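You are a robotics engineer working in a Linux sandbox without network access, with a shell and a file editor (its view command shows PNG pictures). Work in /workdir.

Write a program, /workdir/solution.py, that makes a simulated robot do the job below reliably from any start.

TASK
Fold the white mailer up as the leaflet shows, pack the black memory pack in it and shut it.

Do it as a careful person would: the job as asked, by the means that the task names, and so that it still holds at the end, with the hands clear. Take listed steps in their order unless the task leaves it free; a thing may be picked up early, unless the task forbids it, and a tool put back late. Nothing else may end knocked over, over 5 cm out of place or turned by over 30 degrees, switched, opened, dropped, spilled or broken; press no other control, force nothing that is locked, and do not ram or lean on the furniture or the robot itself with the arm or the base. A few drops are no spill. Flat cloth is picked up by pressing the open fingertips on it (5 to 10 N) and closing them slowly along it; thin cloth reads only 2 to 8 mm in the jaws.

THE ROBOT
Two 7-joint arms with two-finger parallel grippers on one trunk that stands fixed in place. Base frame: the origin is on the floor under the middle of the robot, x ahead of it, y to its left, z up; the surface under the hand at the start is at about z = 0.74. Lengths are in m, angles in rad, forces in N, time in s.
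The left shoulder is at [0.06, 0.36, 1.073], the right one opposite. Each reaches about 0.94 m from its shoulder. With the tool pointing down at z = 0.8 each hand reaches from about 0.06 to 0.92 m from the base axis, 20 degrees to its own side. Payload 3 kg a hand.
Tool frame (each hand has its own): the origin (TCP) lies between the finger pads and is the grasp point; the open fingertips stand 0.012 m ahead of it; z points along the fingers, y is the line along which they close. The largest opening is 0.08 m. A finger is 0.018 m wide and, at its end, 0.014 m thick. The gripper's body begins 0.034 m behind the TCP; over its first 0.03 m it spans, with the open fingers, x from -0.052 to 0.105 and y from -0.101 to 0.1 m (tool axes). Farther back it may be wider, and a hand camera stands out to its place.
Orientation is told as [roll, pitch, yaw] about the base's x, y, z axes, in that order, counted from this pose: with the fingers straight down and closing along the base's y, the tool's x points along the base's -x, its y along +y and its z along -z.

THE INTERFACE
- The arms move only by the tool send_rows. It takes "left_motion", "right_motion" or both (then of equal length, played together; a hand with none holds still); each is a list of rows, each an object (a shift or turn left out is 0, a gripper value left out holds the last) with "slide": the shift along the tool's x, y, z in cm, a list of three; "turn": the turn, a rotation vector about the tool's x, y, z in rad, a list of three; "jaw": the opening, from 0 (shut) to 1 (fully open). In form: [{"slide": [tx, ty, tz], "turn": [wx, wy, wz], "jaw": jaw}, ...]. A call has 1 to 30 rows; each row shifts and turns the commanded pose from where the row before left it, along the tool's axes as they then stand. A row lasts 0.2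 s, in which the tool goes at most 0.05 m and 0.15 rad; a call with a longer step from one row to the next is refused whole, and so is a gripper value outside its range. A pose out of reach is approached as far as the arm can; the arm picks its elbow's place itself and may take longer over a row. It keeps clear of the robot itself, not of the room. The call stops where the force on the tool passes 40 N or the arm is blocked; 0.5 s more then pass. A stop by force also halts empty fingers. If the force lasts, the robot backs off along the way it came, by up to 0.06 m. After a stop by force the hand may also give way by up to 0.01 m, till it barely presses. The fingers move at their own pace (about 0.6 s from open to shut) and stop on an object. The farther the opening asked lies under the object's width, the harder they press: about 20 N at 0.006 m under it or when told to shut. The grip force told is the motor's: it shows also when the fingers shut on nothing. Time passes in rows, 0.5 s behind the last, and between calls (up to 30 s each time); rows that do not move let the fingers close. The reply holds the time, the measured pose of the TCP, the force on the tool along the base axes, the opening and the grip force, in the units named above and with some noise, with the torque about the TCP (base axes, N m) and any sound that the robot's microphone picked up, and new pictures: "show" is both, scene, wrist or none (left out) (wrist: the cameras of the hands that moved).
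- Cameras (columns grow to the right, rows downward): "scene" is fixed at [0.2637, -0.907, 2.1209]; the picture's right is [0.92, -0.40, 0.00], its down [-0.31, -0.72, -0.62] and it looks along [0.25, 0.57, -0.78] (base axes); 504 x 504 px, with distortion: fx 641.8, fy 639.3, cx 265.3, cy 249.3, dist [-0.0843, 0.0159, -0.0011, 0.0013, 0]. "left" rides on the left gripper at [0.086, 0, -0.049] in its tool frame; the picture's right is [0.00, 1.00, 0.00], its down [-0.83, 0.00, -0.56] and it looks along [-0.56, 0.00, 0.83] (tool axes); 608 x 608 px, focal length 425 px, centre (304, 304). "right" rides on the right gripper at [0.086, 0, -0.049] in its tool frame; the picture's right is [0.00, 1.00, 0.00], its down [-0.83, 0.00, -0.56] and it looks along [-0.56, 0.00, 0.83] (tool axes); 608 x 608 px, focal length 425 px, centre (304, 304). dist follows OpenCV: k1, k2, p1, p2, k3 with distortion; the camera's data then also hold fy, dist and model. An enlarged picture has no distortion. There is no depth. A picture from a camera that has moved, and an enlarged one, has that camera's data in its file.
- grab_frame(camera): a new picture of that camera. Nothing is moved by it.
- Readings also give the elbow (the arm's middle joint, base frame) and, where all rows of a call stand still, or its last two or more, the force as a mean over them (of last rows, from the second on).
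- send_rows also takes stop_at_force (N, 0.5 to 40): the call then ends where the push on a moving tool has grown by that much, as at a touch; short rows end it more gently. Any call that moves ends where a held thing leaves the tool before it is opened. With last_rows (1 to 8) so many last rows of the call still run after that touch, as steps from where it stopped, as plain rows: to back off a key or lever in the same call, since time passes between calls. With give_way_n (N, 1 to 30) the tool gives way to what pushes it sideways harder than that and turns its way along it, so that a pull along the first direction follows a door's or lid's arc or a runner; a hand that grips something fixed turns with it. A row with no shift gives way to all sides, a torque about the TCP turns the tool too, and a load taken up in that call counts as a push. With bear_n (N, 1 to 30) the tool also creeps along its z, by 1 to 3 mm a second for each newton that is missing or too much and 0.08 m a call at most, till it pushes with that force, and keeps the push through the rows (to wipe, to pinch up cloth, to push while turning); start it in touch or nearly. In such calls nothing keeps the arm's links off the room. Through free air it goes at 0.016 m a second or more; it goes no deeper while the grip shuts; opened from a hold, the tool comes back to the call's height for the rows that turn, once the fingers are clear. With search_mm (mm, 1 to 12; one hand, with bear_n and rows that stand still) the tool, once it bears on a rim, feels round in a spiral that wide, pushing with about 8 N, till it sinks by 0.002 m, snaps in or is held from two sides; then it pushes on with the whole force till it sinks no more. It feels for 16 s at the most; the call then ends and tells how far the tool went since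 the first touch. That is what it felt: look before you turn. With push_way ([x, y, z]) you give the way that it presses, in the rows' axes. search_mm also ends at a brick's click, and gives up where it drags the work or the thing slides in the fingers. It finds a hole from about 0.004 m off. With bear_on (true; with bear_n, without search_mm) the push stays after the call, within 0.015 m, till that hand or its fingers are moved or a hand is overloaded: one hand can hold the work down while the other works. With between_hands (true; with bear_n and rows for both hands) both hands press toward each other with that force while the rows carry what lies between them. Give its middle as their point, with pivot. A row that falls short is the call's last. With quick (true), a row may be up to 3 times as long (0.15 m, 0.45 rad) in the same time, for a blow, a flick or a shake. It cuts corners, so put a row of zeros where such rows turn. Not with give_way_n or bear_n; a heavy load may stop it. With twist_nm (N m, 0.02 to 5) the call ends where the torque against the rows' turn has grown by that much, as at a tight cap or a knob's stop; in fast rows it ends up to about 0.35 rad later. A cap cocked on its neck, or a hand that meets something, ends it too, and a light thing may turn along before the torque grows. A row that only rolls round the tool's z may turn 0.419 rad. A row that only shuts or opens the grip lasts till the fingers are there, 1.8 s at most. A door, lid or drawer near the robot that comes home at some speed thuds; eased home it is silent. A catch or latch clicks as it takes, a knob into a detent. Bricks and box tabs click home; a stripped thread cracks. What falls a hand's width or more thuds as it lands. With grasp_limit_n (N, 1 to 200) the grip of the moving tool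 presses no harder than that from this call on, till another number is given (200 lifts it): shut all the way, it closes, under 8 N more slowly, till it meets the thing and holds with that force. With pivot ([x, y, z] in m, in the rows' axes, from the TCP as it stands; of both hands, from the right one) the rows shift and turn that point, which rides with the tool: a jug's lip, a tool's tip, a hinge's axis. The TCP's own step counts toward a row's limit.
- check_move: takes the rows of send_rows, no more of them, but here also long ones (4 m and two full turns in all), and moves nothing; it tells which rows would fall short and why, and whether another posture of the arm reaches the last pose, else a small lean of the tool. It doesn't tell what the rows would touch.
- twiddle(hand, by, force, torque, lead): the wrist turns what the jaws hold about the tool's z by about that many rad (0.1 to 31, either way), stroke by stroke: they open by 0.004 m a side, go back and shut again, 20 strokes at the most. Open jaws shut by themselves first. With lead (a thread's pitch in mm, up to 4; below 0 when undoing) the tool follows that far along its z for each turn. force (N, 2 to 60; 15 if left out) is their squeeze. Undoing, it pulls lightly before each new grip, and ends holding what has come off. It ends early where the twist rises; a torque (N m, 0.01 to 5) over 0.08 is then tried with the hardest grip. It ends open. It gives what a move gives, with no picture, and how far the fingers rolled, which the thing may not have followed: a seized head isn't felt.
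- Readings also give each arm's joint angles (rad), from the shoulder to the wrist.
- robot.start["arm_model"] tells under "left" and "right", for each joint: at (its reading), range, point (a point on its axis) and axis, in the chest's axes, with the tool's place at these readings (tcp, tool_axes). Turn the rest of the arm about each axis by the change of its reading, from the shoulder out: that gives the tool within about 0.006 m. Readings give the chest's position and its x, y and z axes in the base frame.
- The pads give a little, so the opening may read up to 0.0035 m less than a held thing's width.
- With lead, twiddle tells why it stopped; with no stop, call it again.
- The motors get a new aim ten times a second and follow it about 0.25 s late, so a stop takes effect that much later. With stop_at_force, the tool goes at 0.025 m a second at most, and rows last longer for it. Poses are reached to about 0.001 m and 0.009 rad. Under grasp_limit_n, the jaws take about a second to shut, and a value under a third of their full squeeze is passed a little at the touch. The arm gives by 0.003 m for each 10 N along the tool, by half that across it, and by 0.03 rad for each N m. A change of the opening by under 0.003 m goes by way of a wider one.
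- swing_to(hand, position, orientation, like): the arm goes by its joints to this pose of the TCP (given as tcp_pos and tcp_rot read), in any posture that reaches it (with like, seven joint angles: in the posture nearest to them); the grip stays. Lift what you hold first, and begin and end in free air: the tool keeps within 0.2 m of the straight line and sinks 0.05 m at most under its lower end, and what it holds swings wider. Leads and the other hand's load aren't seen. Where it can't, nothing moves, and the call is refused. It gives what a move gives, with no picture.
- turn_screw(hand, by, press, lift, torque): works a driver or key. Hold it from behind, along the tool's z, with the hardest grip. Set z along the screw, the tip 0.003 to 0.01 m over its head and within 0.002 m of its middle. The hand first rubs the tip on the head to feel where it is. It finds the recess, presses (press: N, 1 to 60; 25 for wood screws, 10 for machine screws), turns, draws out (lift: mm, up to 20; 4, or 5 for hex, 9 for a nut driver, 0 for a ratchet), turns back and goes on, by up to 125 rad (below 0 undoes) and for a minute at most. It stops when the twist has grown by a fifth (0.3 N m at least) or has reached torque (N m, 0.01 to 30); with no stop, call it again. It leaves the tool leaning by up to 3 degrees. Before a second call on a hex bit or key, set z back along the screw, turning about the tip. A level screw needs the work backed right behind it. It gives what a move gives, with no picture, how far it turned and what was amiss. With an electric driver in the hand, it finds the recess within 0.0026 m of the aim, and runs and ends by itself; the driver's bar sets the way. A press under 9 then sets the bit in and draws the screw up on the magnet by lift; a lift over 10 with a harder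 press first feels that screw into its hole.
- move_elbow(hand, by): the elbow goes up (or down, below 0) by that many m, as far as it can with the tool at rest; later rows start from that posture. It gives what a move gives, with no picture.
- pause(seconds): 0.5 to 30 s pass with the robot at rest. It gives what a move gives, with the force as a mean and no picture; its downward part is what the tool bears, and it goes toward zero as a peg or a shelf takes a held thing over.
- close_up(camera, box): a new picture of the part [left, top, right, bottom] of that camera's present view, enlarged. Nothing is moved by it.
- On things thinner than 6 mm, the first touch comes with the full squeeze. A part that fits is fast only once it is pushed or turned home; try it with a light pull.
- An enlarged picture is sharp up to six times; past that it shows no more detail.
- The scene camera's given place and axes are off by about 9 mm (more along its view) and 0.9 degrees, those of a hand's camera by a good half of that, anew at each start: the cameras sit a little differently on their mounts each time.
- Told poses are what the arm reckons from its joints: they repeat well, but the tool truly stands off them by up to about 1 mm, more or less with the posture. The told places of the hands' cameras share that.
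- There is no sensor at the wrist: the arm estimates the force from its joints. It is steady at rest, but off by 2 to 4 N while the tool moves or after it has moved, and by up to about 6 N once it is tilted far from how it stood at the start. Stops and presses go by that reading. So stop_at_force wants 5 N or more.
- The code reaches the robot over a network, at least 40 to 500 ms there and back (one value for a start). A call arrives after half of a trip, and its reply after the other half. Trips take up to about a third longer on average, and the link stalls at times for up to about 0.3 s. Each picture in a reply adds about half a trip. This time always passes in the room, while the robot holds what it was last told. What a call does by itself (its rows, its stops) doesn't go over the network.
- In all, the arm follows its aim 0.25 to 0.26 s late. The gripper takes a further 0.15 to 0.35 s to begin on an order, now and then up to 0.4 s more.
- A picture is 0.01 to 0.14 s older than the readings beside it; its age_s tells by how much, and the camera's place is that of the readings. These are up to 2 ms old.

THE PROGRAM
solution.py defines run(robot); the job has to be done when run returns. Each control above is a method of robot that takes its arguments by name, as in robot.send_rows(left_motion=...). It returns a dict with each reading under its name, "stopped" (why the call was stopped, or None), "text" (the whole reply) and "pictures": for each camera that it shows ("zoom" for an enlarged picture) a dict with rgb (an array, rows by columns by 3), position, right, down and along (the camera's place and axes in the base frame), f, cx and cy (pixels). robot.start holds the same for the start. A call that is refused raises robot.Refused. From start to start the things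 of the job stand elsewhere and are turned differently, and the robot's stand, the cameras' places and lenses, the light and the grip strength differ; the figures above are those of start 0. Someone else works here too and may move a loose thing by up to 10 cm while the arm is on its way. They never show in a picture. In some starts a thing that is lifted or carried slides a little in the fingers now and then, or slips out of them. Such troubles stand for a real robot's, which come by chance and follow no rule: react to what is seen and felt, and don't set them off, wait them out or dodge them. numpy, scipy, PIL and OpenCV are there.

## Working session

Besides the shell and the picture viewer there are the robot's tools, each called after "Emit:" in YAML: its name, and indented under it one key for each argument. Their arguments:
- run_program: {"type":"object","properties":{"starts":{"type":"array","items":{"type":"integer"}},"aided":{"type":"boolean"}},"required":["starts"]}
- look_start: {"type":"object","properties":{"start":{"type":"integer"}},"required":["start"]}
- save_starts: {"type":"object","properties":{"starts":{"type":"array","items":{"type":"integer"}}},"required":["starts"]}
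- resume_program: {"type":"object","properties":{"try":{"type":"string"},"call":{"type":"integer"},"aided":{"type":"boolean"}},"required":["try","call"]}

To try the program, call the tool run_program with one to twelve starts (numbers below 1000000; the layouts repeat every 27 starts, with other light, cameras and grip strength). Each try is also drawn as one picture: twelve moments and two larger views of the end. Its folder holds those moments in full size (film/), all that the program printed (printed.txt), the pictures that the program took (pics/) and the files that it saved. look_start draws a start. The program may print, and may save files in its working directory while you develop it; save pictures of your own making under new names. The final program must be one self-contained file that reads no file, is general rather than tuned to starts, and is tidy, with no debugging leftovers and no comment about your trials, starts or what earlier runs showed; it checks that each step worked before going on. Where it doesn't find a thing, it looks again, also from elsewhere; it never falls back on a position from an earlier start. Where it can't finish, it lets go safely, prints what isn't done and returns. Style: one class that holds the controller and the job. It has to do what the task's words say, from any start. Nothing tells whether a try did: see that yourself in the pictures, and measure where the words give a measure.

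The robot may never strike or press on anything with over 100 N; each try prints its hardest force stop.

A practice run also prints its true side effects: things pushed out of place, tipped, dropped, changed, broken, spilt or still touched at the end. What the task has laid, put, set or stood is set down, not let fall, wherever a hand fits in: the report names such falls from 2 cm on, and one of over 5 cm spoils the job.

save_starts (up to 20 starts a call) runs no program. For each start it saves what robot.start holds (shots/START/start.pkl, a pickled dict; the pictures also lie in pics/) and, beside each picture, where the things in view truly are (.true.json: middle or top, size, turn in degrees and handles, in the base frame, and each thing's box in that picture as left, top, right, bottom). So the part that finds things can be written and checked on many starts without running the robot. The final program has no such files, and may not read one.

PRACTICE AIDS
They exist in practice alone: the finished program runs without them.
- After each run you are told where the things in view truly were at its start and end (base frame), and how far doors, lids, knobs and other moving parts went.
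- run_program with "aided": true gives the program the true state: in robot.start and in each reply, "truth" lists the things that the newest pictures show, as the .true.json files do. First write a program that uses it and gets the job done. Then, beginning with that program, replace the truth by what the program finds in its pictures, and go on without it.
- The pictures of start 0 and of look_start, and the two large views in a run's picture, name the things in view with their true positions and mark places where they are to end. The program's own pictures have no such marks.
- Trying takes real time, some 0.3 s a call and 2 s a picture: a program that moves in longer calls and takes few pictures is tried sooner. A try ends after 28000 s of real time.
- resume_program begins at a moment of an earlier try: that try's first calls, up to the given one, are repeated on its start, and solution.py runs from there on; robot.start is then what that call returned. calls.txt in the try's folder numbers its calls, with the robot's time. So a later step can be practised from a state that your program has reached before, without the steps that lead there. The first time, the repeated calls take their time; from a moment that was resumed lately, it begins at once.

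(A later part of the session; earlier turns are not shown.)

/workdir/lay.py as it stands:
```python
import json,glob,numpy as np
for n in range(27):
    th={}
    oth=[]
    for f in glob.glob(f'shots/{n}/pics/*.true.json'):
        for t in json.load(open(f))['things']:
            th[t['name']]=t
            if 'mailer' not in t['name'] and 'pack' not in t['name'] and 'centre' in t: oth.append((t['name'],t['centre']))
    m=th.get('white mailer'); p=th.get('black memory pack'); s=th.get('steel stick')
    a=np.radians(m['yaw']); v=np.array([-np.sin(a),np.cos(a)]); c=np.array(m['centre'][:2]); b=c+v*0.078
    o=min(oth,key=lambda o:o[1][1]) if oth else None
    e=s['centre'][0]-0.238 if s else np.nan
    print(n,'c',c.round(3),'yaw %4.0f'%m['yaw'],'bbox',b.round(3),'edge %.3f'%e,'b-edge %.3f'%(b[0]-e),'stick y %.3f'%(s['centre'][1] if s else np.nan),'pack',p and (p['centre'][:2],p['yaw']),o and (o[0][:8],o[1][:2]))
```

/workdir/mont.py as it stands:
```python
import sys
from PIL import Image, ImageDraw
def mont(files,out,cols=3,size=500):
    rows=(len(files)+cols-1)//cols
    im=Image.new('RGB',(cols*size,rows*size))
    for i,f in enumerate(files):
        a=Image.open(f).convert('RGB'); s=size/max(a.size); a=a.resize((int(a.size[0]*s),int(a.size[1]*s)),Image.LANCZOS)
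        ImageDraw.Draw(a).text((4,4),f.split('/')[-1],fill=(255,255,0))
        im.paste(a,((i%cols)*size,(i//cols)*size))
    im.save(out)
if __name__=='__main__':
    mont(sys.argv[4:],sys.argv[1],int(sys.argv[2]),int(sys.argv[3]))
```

View /workdir/runs/036_start26/film.png

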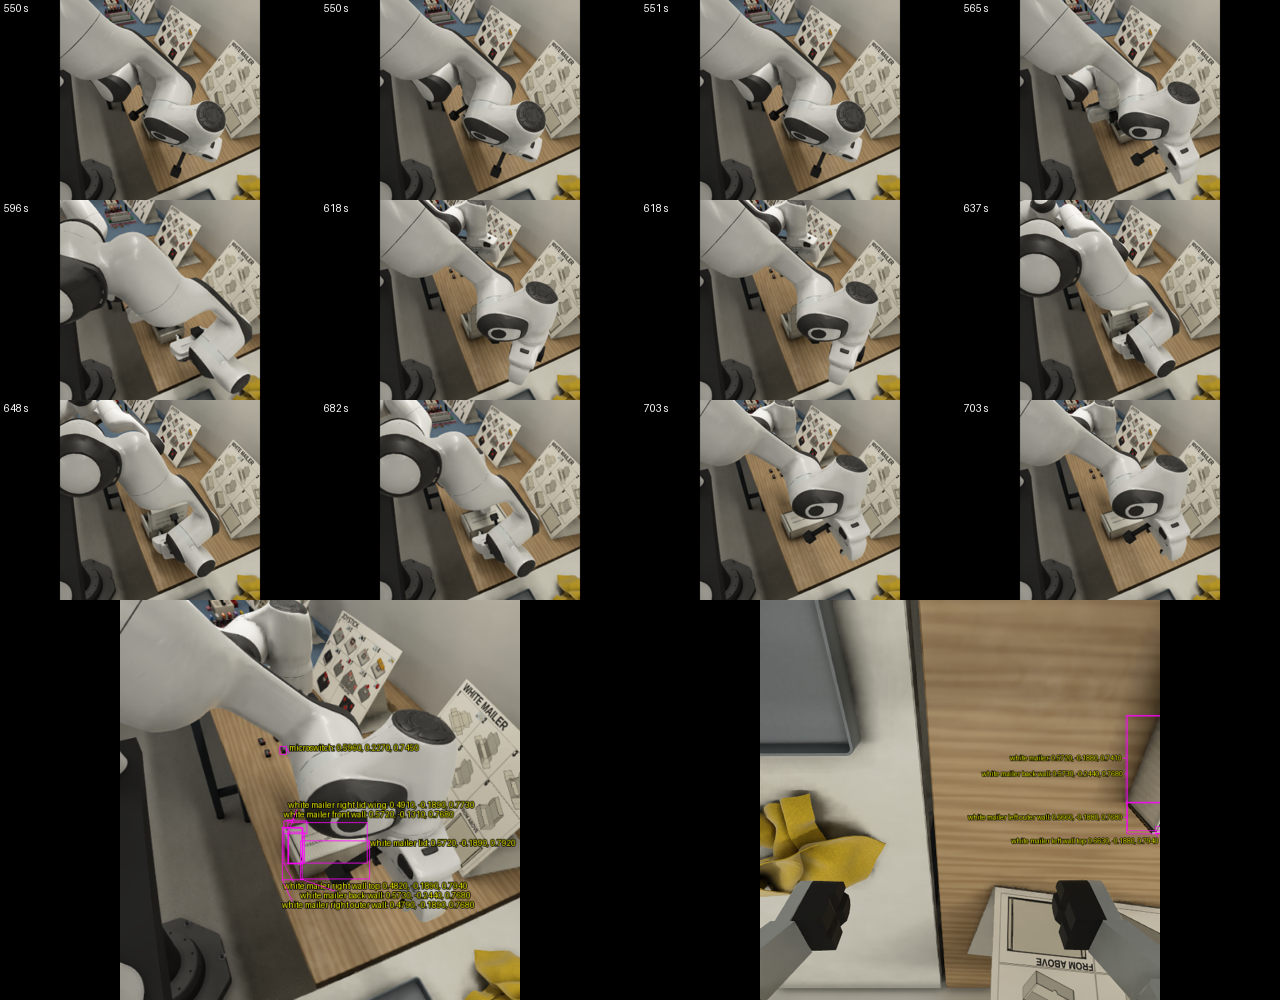

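```bash
cd /workdir
cp steps.py steps_ok1.py; cp lib1.py lib1_ok1.py; python3 lay.py; cat topv.py; cat shots/3/pics/000_scene.json; cat shots/3/pics/000_right.json
```

```text
0 c [0.645 0.003] yaw   93 bbox [ 0.567 -0.001] edge 0.475 b-edge 0.092 stick y 0.436 pack ([0.607, 0.264], 13.0) ('white du', [0.713, 0.362])
1 c [ 0.515 -0.163] yaw -112 bbox [ 0.587 -0.192] edge nan b-edge nan stick y nan pack ([0.671, 0.127], -149.0) ('yellow p', [0.641, -0.546])
2 c [ 0.535 -0.092] yaw  -70 bbox [ 0.608 -0.065] edge 0.375 b-edge 0.233 stick y 0.436 pack ([0.568, 0.196], 103.0) ('white du', [0.613, 0.362])
3 c [ 0.609 -0.179] yaw  151 bbox [ 0.571 -0.247] edge 0.375 b-edge 0.196 stick y 0.286 pack ([0.567, 0.094], 168.0) ('white du', [0.613, 0.212])
4 c [ 0.509 -0.034] yaw  -86 bbox [ 0.587 -0.029] edge 0.325 b-edge 0.262 stick y 0.436 pack ([0.559, 0.238], 174.0) ('white du', [0.563, 0.362])
5 c [ 0.472 -0.108] yaw -170 bbox [ 0.486 -0.185] edge 0.325 b-edge 0.161 stick y 0.286 pack ([0.465, 0.084], -112.0) ('white du', [0.563, 0.212])
6 c [ 0.616 -0.159] yaw -119 bbox [ 0.684 -0.197] edge nan b-edge nan stick y nan pack ([0.519, 0.146], 119.0) ('white du', [0.663, 0.362])
7 c [ 0.499 -0.076] yaw -103 bbox [ 0.575 -0.094] edge 0.325 b-edge 0.250 stick y 0.436 pack ([0.61, 0.164], 77.0) ('white du', [0.563, 0.362])
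8 c [ 0.532 -0.033] yaw -176 bbox [ 0.537 -0.111] edge 0.325 b-edge 0.212 stick y 0.486 pack ([0.534, 0.125], -132.0) ('white du', [0.563, 0.412])
9 c [ 0.583 -0.166] yaw  -47 bbox [ 0.64  -0.113] edge nan b-edge nan stick y nan pack ([0.581, 0.131], -34.0) ('yellow p', [0.692, -0.496])
10 c [0.576 0.022] yaw  162 bbox [ 0.552 -0.052] edge 0.325 b-edge 0.227 stick y 0.486 pack ([0.431, 0.258], 32.0) ('white du', [0.563, 0.412])
11 c [ 0.524 -0.167] yaw  160 bbox [ 0.497 -0.24 ] edge 0.375 b-edge 0.122 stick y 0.286 pack ([0.647, 0.034], -32.0) ('white du', [0.613, 0.212])
12 c [ 0.472 -0.123] yaw -100 bbox [ 0.549 -0.137] edge 0.325 b-edge 0.224 stick y 0.436 pack ([0.448, 0.191], -105.0) ('white du', [0.563, 0.362])
13 c [ 0.637 -0.237] yaw -163 bbox [ 0.66  -0.312] edge nan b-edge nan stick y nan pack ([0.579, 0.109], -19.0) ('grey clo', [0.54, -0.642])
14 c [ 0.628 -0.258] yaw   46 bbox [ 0.572 -0.204] edge nan b-edge nan stick y nan pack ([0.788, 0.005], 179.0) ('microswi', [0.595, 0.228])
15 c [ 0.614 -0.21 ] yaw -123 bbox [ 0.679 -0.252] edge 0.475 b-edge 0.204 stick y 0.286 pack ([0.605, 0.102], -60.0) ('white du', [0.713, 0.212])
16 c [ 0.535 -0.226] yaw  -69 bbox [ 0.608 -0.198] edge 0.375 b-edge 0.233 stick y 0.336 pack ([0.569, 0.096], 52.0) ('white du', [0.613, 0.262])
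17 c [ 0.591 -0.177] yaw  175 bbox [ 0.584 -0.255] edge 0.375 b-edge 0.209 stick y 0.336 pack ([0.53, 0.088], -44.0) ('white du', [0.613, 0.262])
18 c [ 0.57  -0.038] yaw -143 bbox [ 0.617 -0.1  ] edge nan b-edge nan stick y nan pack ([0.637, 0.205], 93.0) ('microswi', [0.495, 0.377])
19 c [ 0.523 -0.202] yaw  162 bbox [ 0.499 -0.276] edge 0.375 b-edge 0.124 stick y 0.286 pack ([0.618, 0.053], -127.0) ('white du', [0.613, 0.212])
20 c [ 0.588 -0.134] yaw  -28 bbox [ 0.625 -0.065] edge 0.325 b-edge 0.300 stick y 0.336 pack ([0.444, 0.168], -55.0) ('white du', [0.563, 0.262])
21 c [ 0.507 -0.101] yaw  -91 bbox [ 0.585 -0.102] edge nan b-edge nan stick y nan pack ([0.454, 0.156], 110.0) None
22 c [ 0.597 -0.253] yaw -150 bbox [ 0.636 -0.321] edge nan b-edge nan stick y nan pack ([0.535, 0.048], -29.0) ('grey clo', [0.44, -0.592])
23 c [ 0.487 -0.066] yaw -118 bbox [ 0.556 -0.103] edge 0.325 b-edge 0.231 stick y 0.436 pack ([0.462, 0.175], 152.0) ('white du', [0.563, 0.362])
24 c [ 0.499 -0.156] yaw -122 bbox [ 0.565 -0.197] edge nan b-edge nan stick y nan pack ([0.703, 0.018], 76.0) ('white du', [0.613, 0.212])
25 c [ 0.5  -0.09] yaw -111 bbox [ 0.573 -0.118] edge 0.375 b-edge 0.198 stick y 0.336 pack ([0.673, 0.083], 50.0) ('white du', [0.613, 0.262])
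26 c [ 0.594 -0.12 ] yaw -178 bbox [ 0.597 -0.198] edge 0.425 b-edge 0.172 stick y 0.286 pack ([0.563, 0.139], 50.0) ('white du', [0.663, 0.212])
import numpy as np, cv2, json, sys
def cam(f):
    d=json.load(open(f.replace('.png','.json'))); return d
def proj(d,P):
    Q=(P-np.array(d['position']))@np.array([d['right'],d['down'],d['along']]).T
    x,y=Q[...,0]/Q[...,2],Q[...,1]/Q[...,2]
    k=d.get('dist') or [0]*5
    r2=x*x+y*y; s=1+k[0]*r2+k[1]*r2*r2+k[4]*r2**3
    xd=x*s+2*k[2]*x*y+k[3]*(r2+2*x*x); yd=y*s+k[2]*(r2+2*y*y)+2*k[3]*x*y
    bad=(Q[...,2]<0.01)|(r2>1.5)
    return np.where(bad,-1,d['f']*xd+d['cx']).astype('f4'),np.where(bad,-1,d.get('fy',d['f'])*yd+d['cy']).astype('f4')
def top(f,res=0.003):
    X,Y=np.meshgrid(np.arange(1.15,0.2,-res),np.arange(0.55,-0.65,-res),indexing='ij')
    u,v=proj(cam(f),np.dstack([X,Y,X*0+0.74]))
    im=cv2.remap(cv2.imread(f),u,v,cv2.INTER_LINEAR)
    for x in np.arange(0.3,1.11,0.1): cv2.line(im,(0,int((1.15-x)/res)),(8,int((1.15-x)/res)),(0,255,255)); cv2.putText(im,'%.1f'%x,(10,int((1.15-x)/res)+4),0,0.35,(0,255,255))
    for y in np.arange(-0.6,0.51,0.2): cv2.putText(im,'%.1f'%y,(int((0.55-y)/res)-10,im.shape[0]-3),0,0.35,(0,255,255))
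    return im
if __name__=='__main__':
    ims=[]
    for s in map(int,sys.argv[1:]):
        im=top(f'shots/{s}/pics/000_scene.png'); cv2.putText(im,str(s),(180,20),0,0.7,(0,0,255),2); ims.append(im)
    while len(ims)%4: ims.append(ims[0]*0)
    cv2.imwrite('v/a.png',np.vstack([np.hstack(ims[i:i+4]) for i in range(0,len(ims),4)]))
{"position": [0.3863, -1.1198, 1.4747], "right": [0.9772, -0.2121, 0.0], "down": [-0.1192, -0.5489, -0.8274], "along": [0.1755, 0.8085, -0.5616], "f": 641.8, "cx": 265.3, "cy": 249.3, "fy": 639.3, "dist": [-0.0843, 0.0159, -0.0011, 0.0013, 0], "model": "radial", "age_s": 0.119}{"position": [0.4534, -0.3138, 1.0705], "right": [0.0004, 1.0, -0.0005], "down": [0.8271, -0.0001, 0.5622], "along": [0.5622, -0.0006, -0.8271], "f": 425.0, "cx": 304.0, "cy": 304.0, "age_s": 0.092}
```

```bash
cd /workdir; python3 topv.py 0 1 4 5 9 11 13 14 15 19 20 22; cp v/a.png v/b.png; python3 mont.py v/c.png 4 400 shots/{0,5,11,14}/pics/000_right.png shots/{0,5,11,14}/pics/000_left.png shots/{0,5,11,14}/pics/000_scene.png
```

```text
(no output)
```

View /workdir/v/b.png

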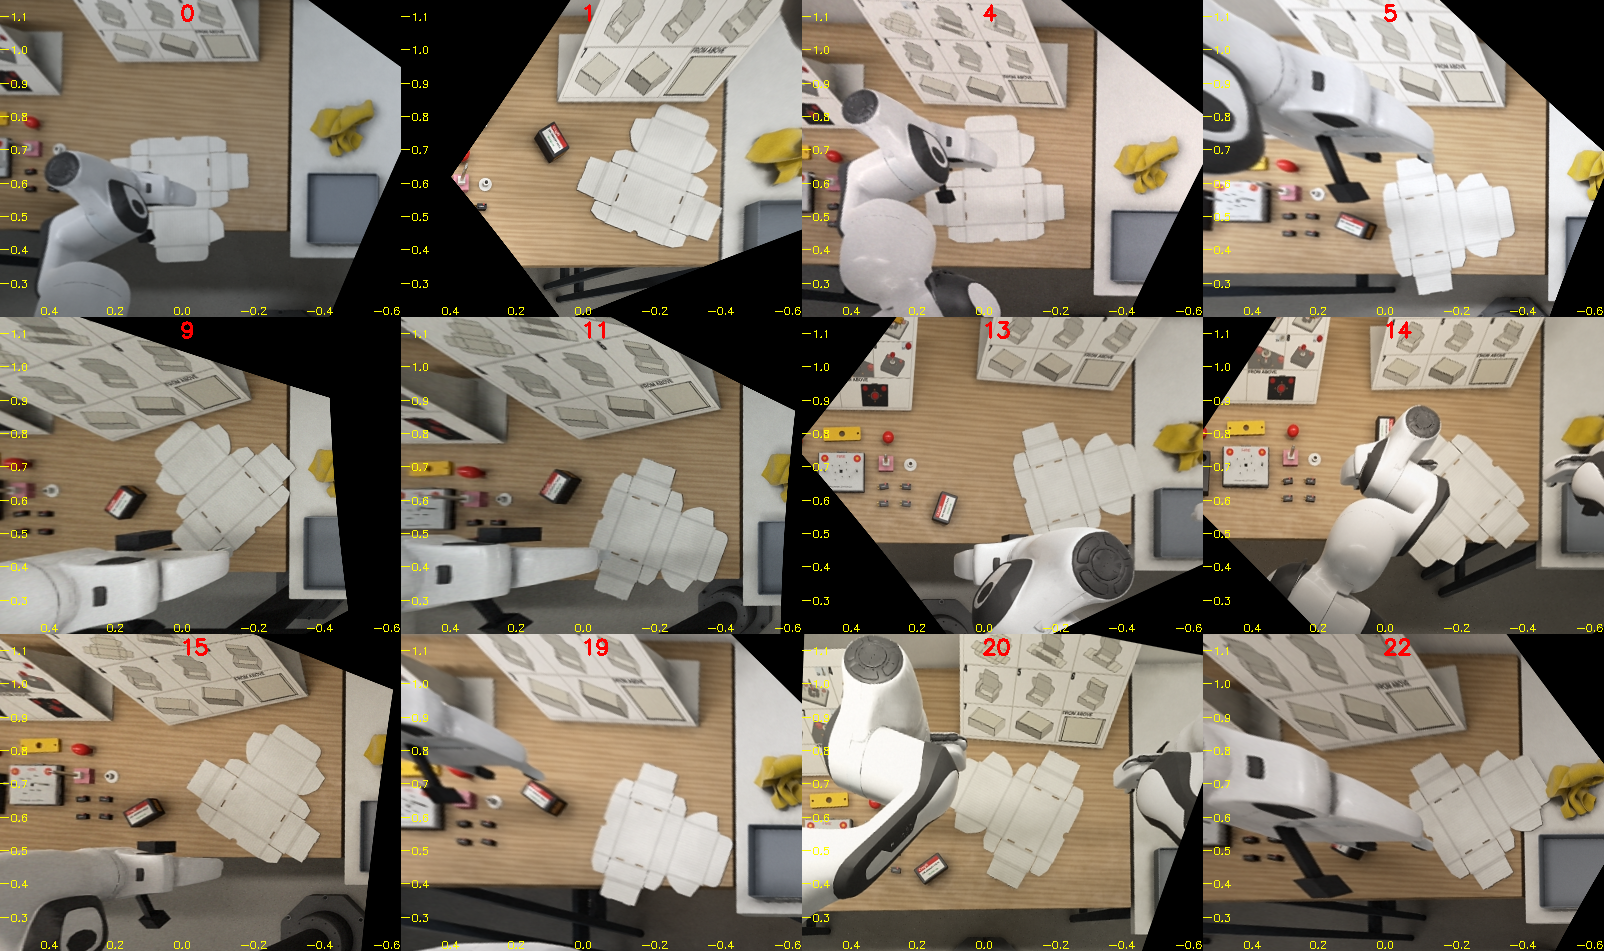

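View /workdir/v/c.png

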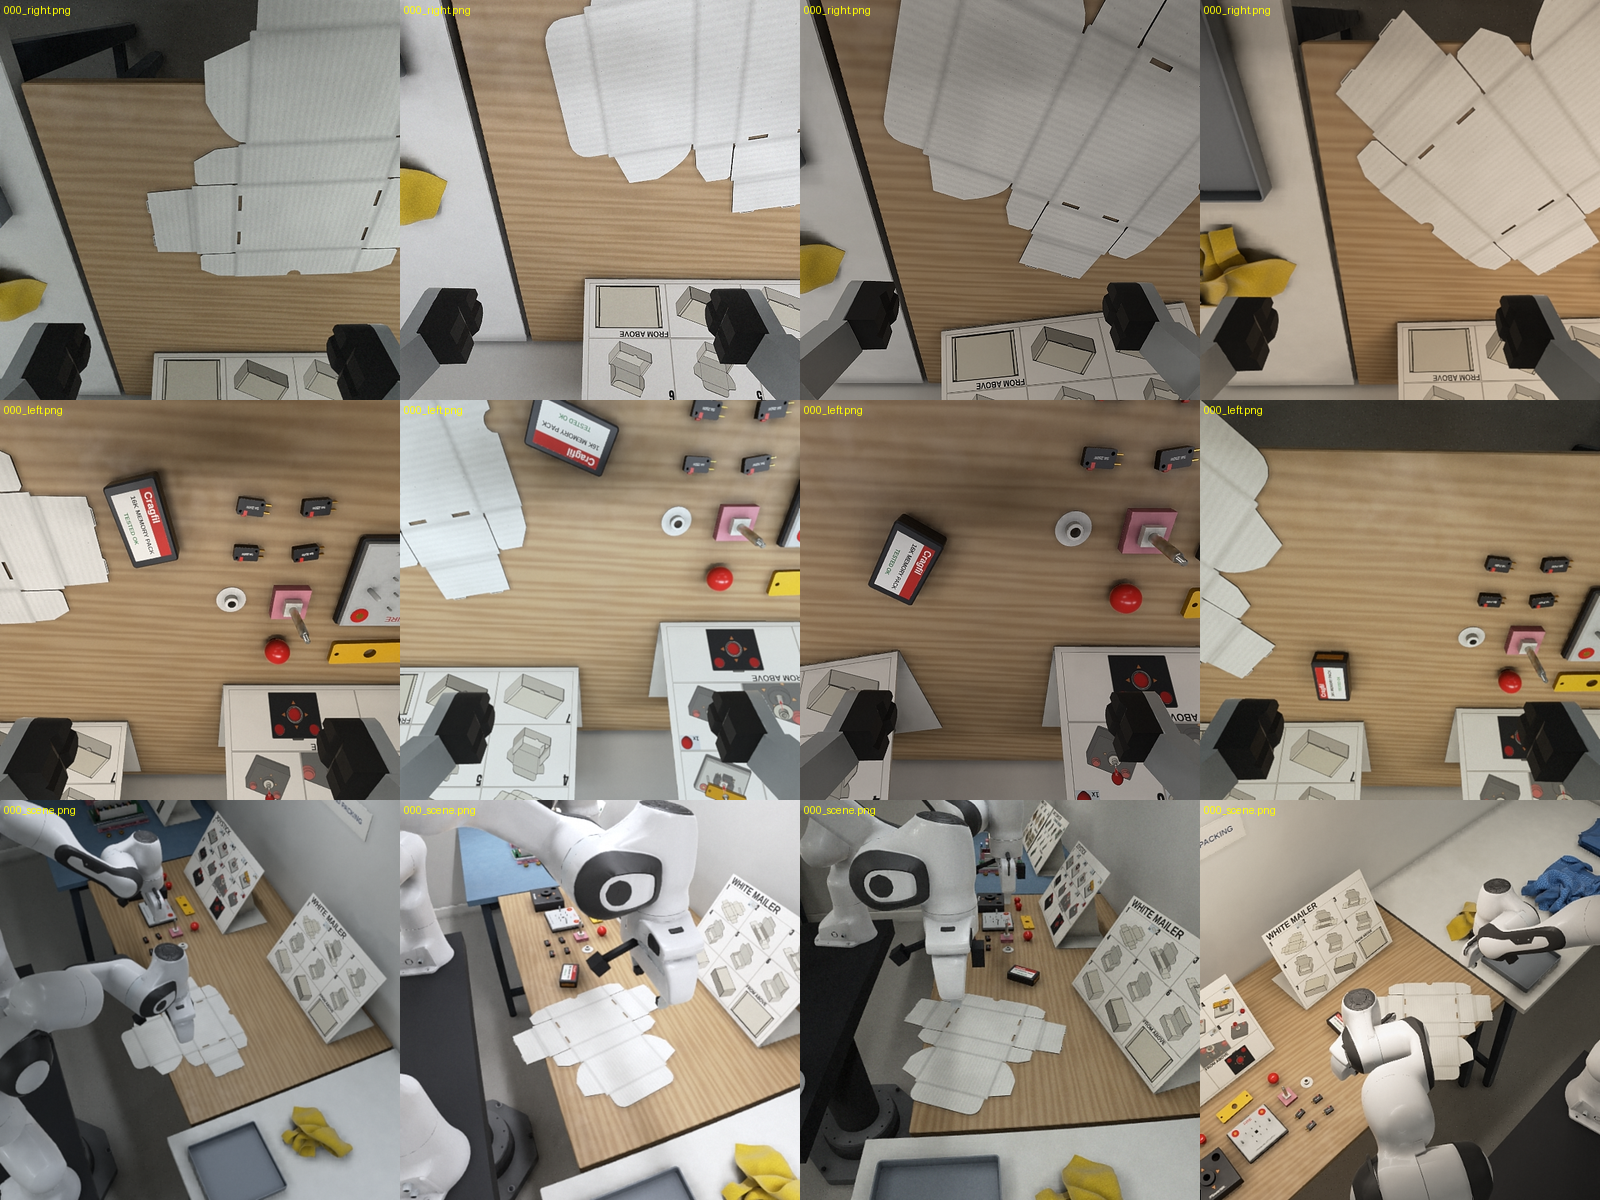

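```bash
cd /workdir; ls; cat mk.sh; cat lib1.py
```

```text
arm.py
ck
e1.py
e10.py
e10b.py
e2.py
e3.py
e4.py
e5.py
e6.py
e7.py
e8.py
e9.py
e9r.py
last.sh
lay.py
lib0.py
lib1.py
lib1_ok1.py
mk.sh
mont.py
mrun.py
msim.py
pics
rect.py
runs
scan.py
shots
solution.py
start0
steps.py
steps_ok1.py
t1.py
topv.py
v
#!/bin/bash
# mk.sh 'python statements run with g=Rig(robot)'
cd /workdir
{ cat lib1.py steps.py; cat <<P
LOG=open('log.txt','w')
def print(*a):
    LOG.write(' '.join(str(x) for x in a)+'\n'); LOG.flush()
def run(robot):
    g=Rig(robot); Rig.show='wrist'
    try:
$(echo "$1" | sed 's/^/        /')
    except Exception as e:
        import traceback; print(traceback.format_exc()[-700:])
P
} > solution.py
python3 -c "import ast;ast.parse(open('/workdir/solution.py').read())"
import numpy as np
from scipy.spatial.transform import Rotation as Rot
R0=np.diag([-1.,1.,-1.])
np.set_printoptions(precision=4,suppress=True,linewidth=200)
def rot(axis,deg): return Rot.from_euler(axis,deg,degrees=True).as_matrix()
def T(p,R):
    M=np.eye(4); M[:3,:3]=R; M[:3,3]=p; return M
def tr(*p): return T(p,np.eye(3))
def sin(d): return np.sin(np.radians(d))
def cos(d): return np.cos(np.radians(d))
def interp(A,B,s):
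    w=Rot.from_matrix(A[:3,:3].T@B[:3,:3]).as_rotvec()
    return T(A[:3,3]+(B[:3,3]-A[:3,3])*s, A[:3,:3]@Rot.from_rotvec(w*s).as_matrix())
def gap(A,B):
    return np.linalg.norm(A[:3,3]-B[:3,3]), Rot.from_matrix(A[:3,:3].T@B[:3,:3]).magnitude()
def hand(p,cam,lu=0,lv=0,at=(0,0,12.1)):
    """box-frame pose (mm): tool point `at` lies at p, camera side toward cam, top of the hand leaning by lu,lv degrees toward +u,+v"""
    R=Rot.from_rotvec(np.radians([-lv,lu,0])).as_matrix()@rot('z',cam-180)@R0
    return T(np.array(p,float)-R@np.array(at,float),R)
def tips(a,b,lean,x=-8.7):
    """tip corners (tool x) of the -y finger at a and the +y finger at b; lean toward the camera"""
    a=np.array(a,float); b=np.array(b,float); y=(b-a)/np.linalg.norm(b-a)
    z=np.array([0,0,-1.]); z-=y*(z@y); z/=np.linalg.norm(z)
    R=np.c_[np.cross(y,z),y,z]@rot('y',-lean)
    return T((a+b)/2-R@[x,0,12.1],R)
def up(M,h): return tr(0,0,h)@M
class Rig:
    """poses in mm; A = the hand that works, B = the other; side=+1: A is the right hand; side=-1 mirrors everything"""
    def __init__(s,robot):
        s.r=robot; s.last=dict(robot.start); s.cmd={h:s.pose(h) for h in('left','right')}; s.th={}; s.n=0; s.fresh=set(); s.take(robot.start); s.n=0; s.side=1; s.model=type(robot).__name__=='Sim'; s.locate()
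    def pose(s,h):
        return T(np.array(s.last[h+'_tcp_pos'])*1000,Rot.from_euler('xyz',s.last[h+'_tcp_rot']).as_matrix()@R0)
    def take(s,r):
        s.n+=1
        s.last.update({k:v for k,v in r.items() if k!='pictures'}); s.pics=r.get('pictures',{})
        t=r.get('truth')
        if t:
            s.fresh=set()
            for x in (t['things'] if isinstance(t,dict) else t): s.th[x['name'].replace('white mailer ','')]=x; s.fresh.add(x['name'].replace('white mailer ',''))
        for l in r.get('text','').split('\n'):
            if any(w in l.lower() for w in('sound','click','thud','heard','short','out of reach','model')): print('   [%d] '%s.n+l[:250])
        return r
    def locate(s,cam=None):
        if cam: s.take(s.r.grab_frame(camera=cam))
        m=s.th['white mailer']; s.box=T([m['centre'][0]*1000,m['centre'][1]*1000,740],rot('z',m['yaw']))
    def h(s,k): return 'right' if (k=='A')==(s.side>0) else 'left'
    def world(s,M): return s.box@np.diag([s.side,1,1,1.])@M@np.diag([1,s.side,1,1.])
    def local(s,M): return np.diag([s.side,1,1,1.])@np.linalg.inv(s.box)@M@np.diag([1,s.side,1,1.])
    def at(s,k,p=(0,0,12.1)): return (s.local(s.pose(s.h(k)))@[*p,1])[:3]
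    def aim(s,k): return s.local(s.cmd[s.h(k)])
    def f(s,k): return np.array(s.last[s.h(k)+'_force'])@s.box[:3,:3]*[s.side,1,1]
    def st(s,label,view=None):
        m=s.th['white mailer']; d=(np.r_[np.array(m['centre'][:2])*1000,740]-s.box[:3,3])@s.box[:3,:3]; ab=lambda k:''.join(w[0] for w in k.split())
        print('[%d] %.0fs %s A%s F%s B%s F%s box d%s %.1f tilt %s | '%(s.n,s.last['clock'],label,s.at('A').round(0),s.f('A').round(0),s.at('B').round(0),s.f('B').round(0),d[:2].round(1),(m['yaw']-np.degrees(np.arctan2(s.box[1,0],s.box[0,0]))+180)%360-180,m['tilt'])+' '.join('%s %.0f'%(ab(k),s.th[k]['now']) for k in sorted(s.fresh) if 'now' in s.th[k] and abs(s.th[k]['now'])>0.9 and (not hasattr(s,'only') or any(o in k for o in s.only))))
        if s.model and view is not False: s.r.view(label=label,**(view or getattr(s,'vw',{})))
    def rows(s,h,poses,jaw):
        out=[]; A=s.cmd[h]
        for B in poses:
            D=np.linalg.inv(A)@B
            row={'slide':[float(x) for x in D[:3,3]/10],'turn':[float(x) for x in Rot.from_matrix(D[:3,:3]).as_rotvec()]}
            if jaw is not None: row['jaw']=float(jaw/80)
            out.append(row); A=B
        return out
    def go(s,A=None,B=None,step=40,turn=0.12,ja=None,jb=None,show=None,**kw):
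        w={s.h(k):[s.world(M) for M in (p if isinstance(p,list) else [p])] for k,p in(('A',A),('B',B)) if p is not None}; jaw={s.h('A'):ja,s.h('B'):jb}
        N=max(len(p) for p in w.values())
        for h in w: w[h]=w[h]+[w[h][-1]]*(N-len(w[h]))
        path={h:[] for h in w}; prev={h:s.cmd[h] for h in w}
        for i in range(N):
            n=max(1,max(int(np.ceil(max(gap(prev[h],w[h][i])[0]/step,gap(prev[h],w[h][i])[1]/turn)-1e-6)) for h in w))
            for h in w:
                path[h]+=[interp(prev[h],w[h][i],(k+1)/n) for k in range(n)]; prev[h]=w[h][i]
        n=len(next(iter(path.values())))
        for a in range(0,n,30):
            args={h+'_motion':s.rows(h,path[h][a:a+30],jaw[h]) for h in w}
            if show and a+30>=n: args['show']=show
            r=s.take(s.r.send_rows(**args,**kw))
            for h in w: s.cmd[h]=path[h][min(a+30,n)-1]
            if r['stopped'] or 'bear_n' in kw or 'out of reach' in r['text']:
                if r['stopped'] and not 'stop_at_force' in kw: print('   [%d] stopped:'%s.n,r['stopped'][:90])
                for h in w: s.cmd[h]=s.pose(h)
                if 'out of reach' in r['text'] or (r['stopped'] and 'stop_at_force' not in kw and 'left the tool' not in r['stopped']): s.st('FAIL'); raise RuntimeError('fell short')
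                break
        return r
    def split(s,h,M):
        """lean (rotation vector) and the roll, counted through the wrist's free side"""
        z=-M[:3,2]; a=np.cross([0,0,1],z); w=a/max(np.linalg.norm(a),1e-9)*np.arccos(np.clip(z[2],-1,1))
        x=Rot.from_rotvec(-w).apply(M[:3,0].copy()); m=1 if h=='right' else -1
        az=np.degrees(np.arctan2(m*M[1,3]+360,M[0,3]-60)); c=m*np.degrees(np.arctan2(x[1],x[0]))
        return np.r_[M[:3,3],np.degrees(w),m*((c-az-45)%360+az+45)]
    def travel(s,A=None,B=None,**kw):
        W={}
        P={k:[s.split(s.h(k),s.cmd[s.h(k)])]+[s.split(s.h(k),s.world(M)) for M in (p if isinstance(p,list) else [p])] for k,p in(('A',A),('B',B)) if p is not None}
        N=max(len(p) for p in P.values()); P={k:p+[p[-1]]*(N-len(p)) for k,p in P.items()}
        for i in range(N-1):
            n=int(max(1,*[np.ceil(max(np.linalg.norm((p[i+1]-p[i])[:3])/45,np.linalg.norm((p[i+1]-p[i])[3:])/7.5)) for p in P.values()]))
            for k,p in P.items():
                for q in np.linspace(p[i],p[i+1],n+1)[1:]: W.setdefault(k,[]).append(s.local(T(q[:3],Rot.from_rotvec(np.radians(q[3:6])).as_matrix()@rot('z',q[6]-180)@R0)))
        return s.go(**W,step=48,turn=0.148,**kw)
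    def wait(s,t): return s.take(s.r.pause(seconds=t))
    def look(s,c): return s.take(s.r.grab_frame(camera=c if c=='scene' else s.h(c)))
    def grip(s,k,j,n=4,**kw): return s.go(**{k:[s.aim(k)]*n,'j'+k.lower():j},**kw)
    def press(s,k,M,force):
        """come down on pose M (touching) and push with force, with no sideways load"""
        s.go(**{k:up(M,3)},step=20); f0=s.f(k); s.go(**{k:up(M,-force/2.4*0.7)},step=2)
        for i in range(2):
            d=s.f(k)-f0; s.go(**{k:tr(d[0]/5,d[1]/5,(d[2]-force)/2.6)@s.aim(k)},step=2)
```

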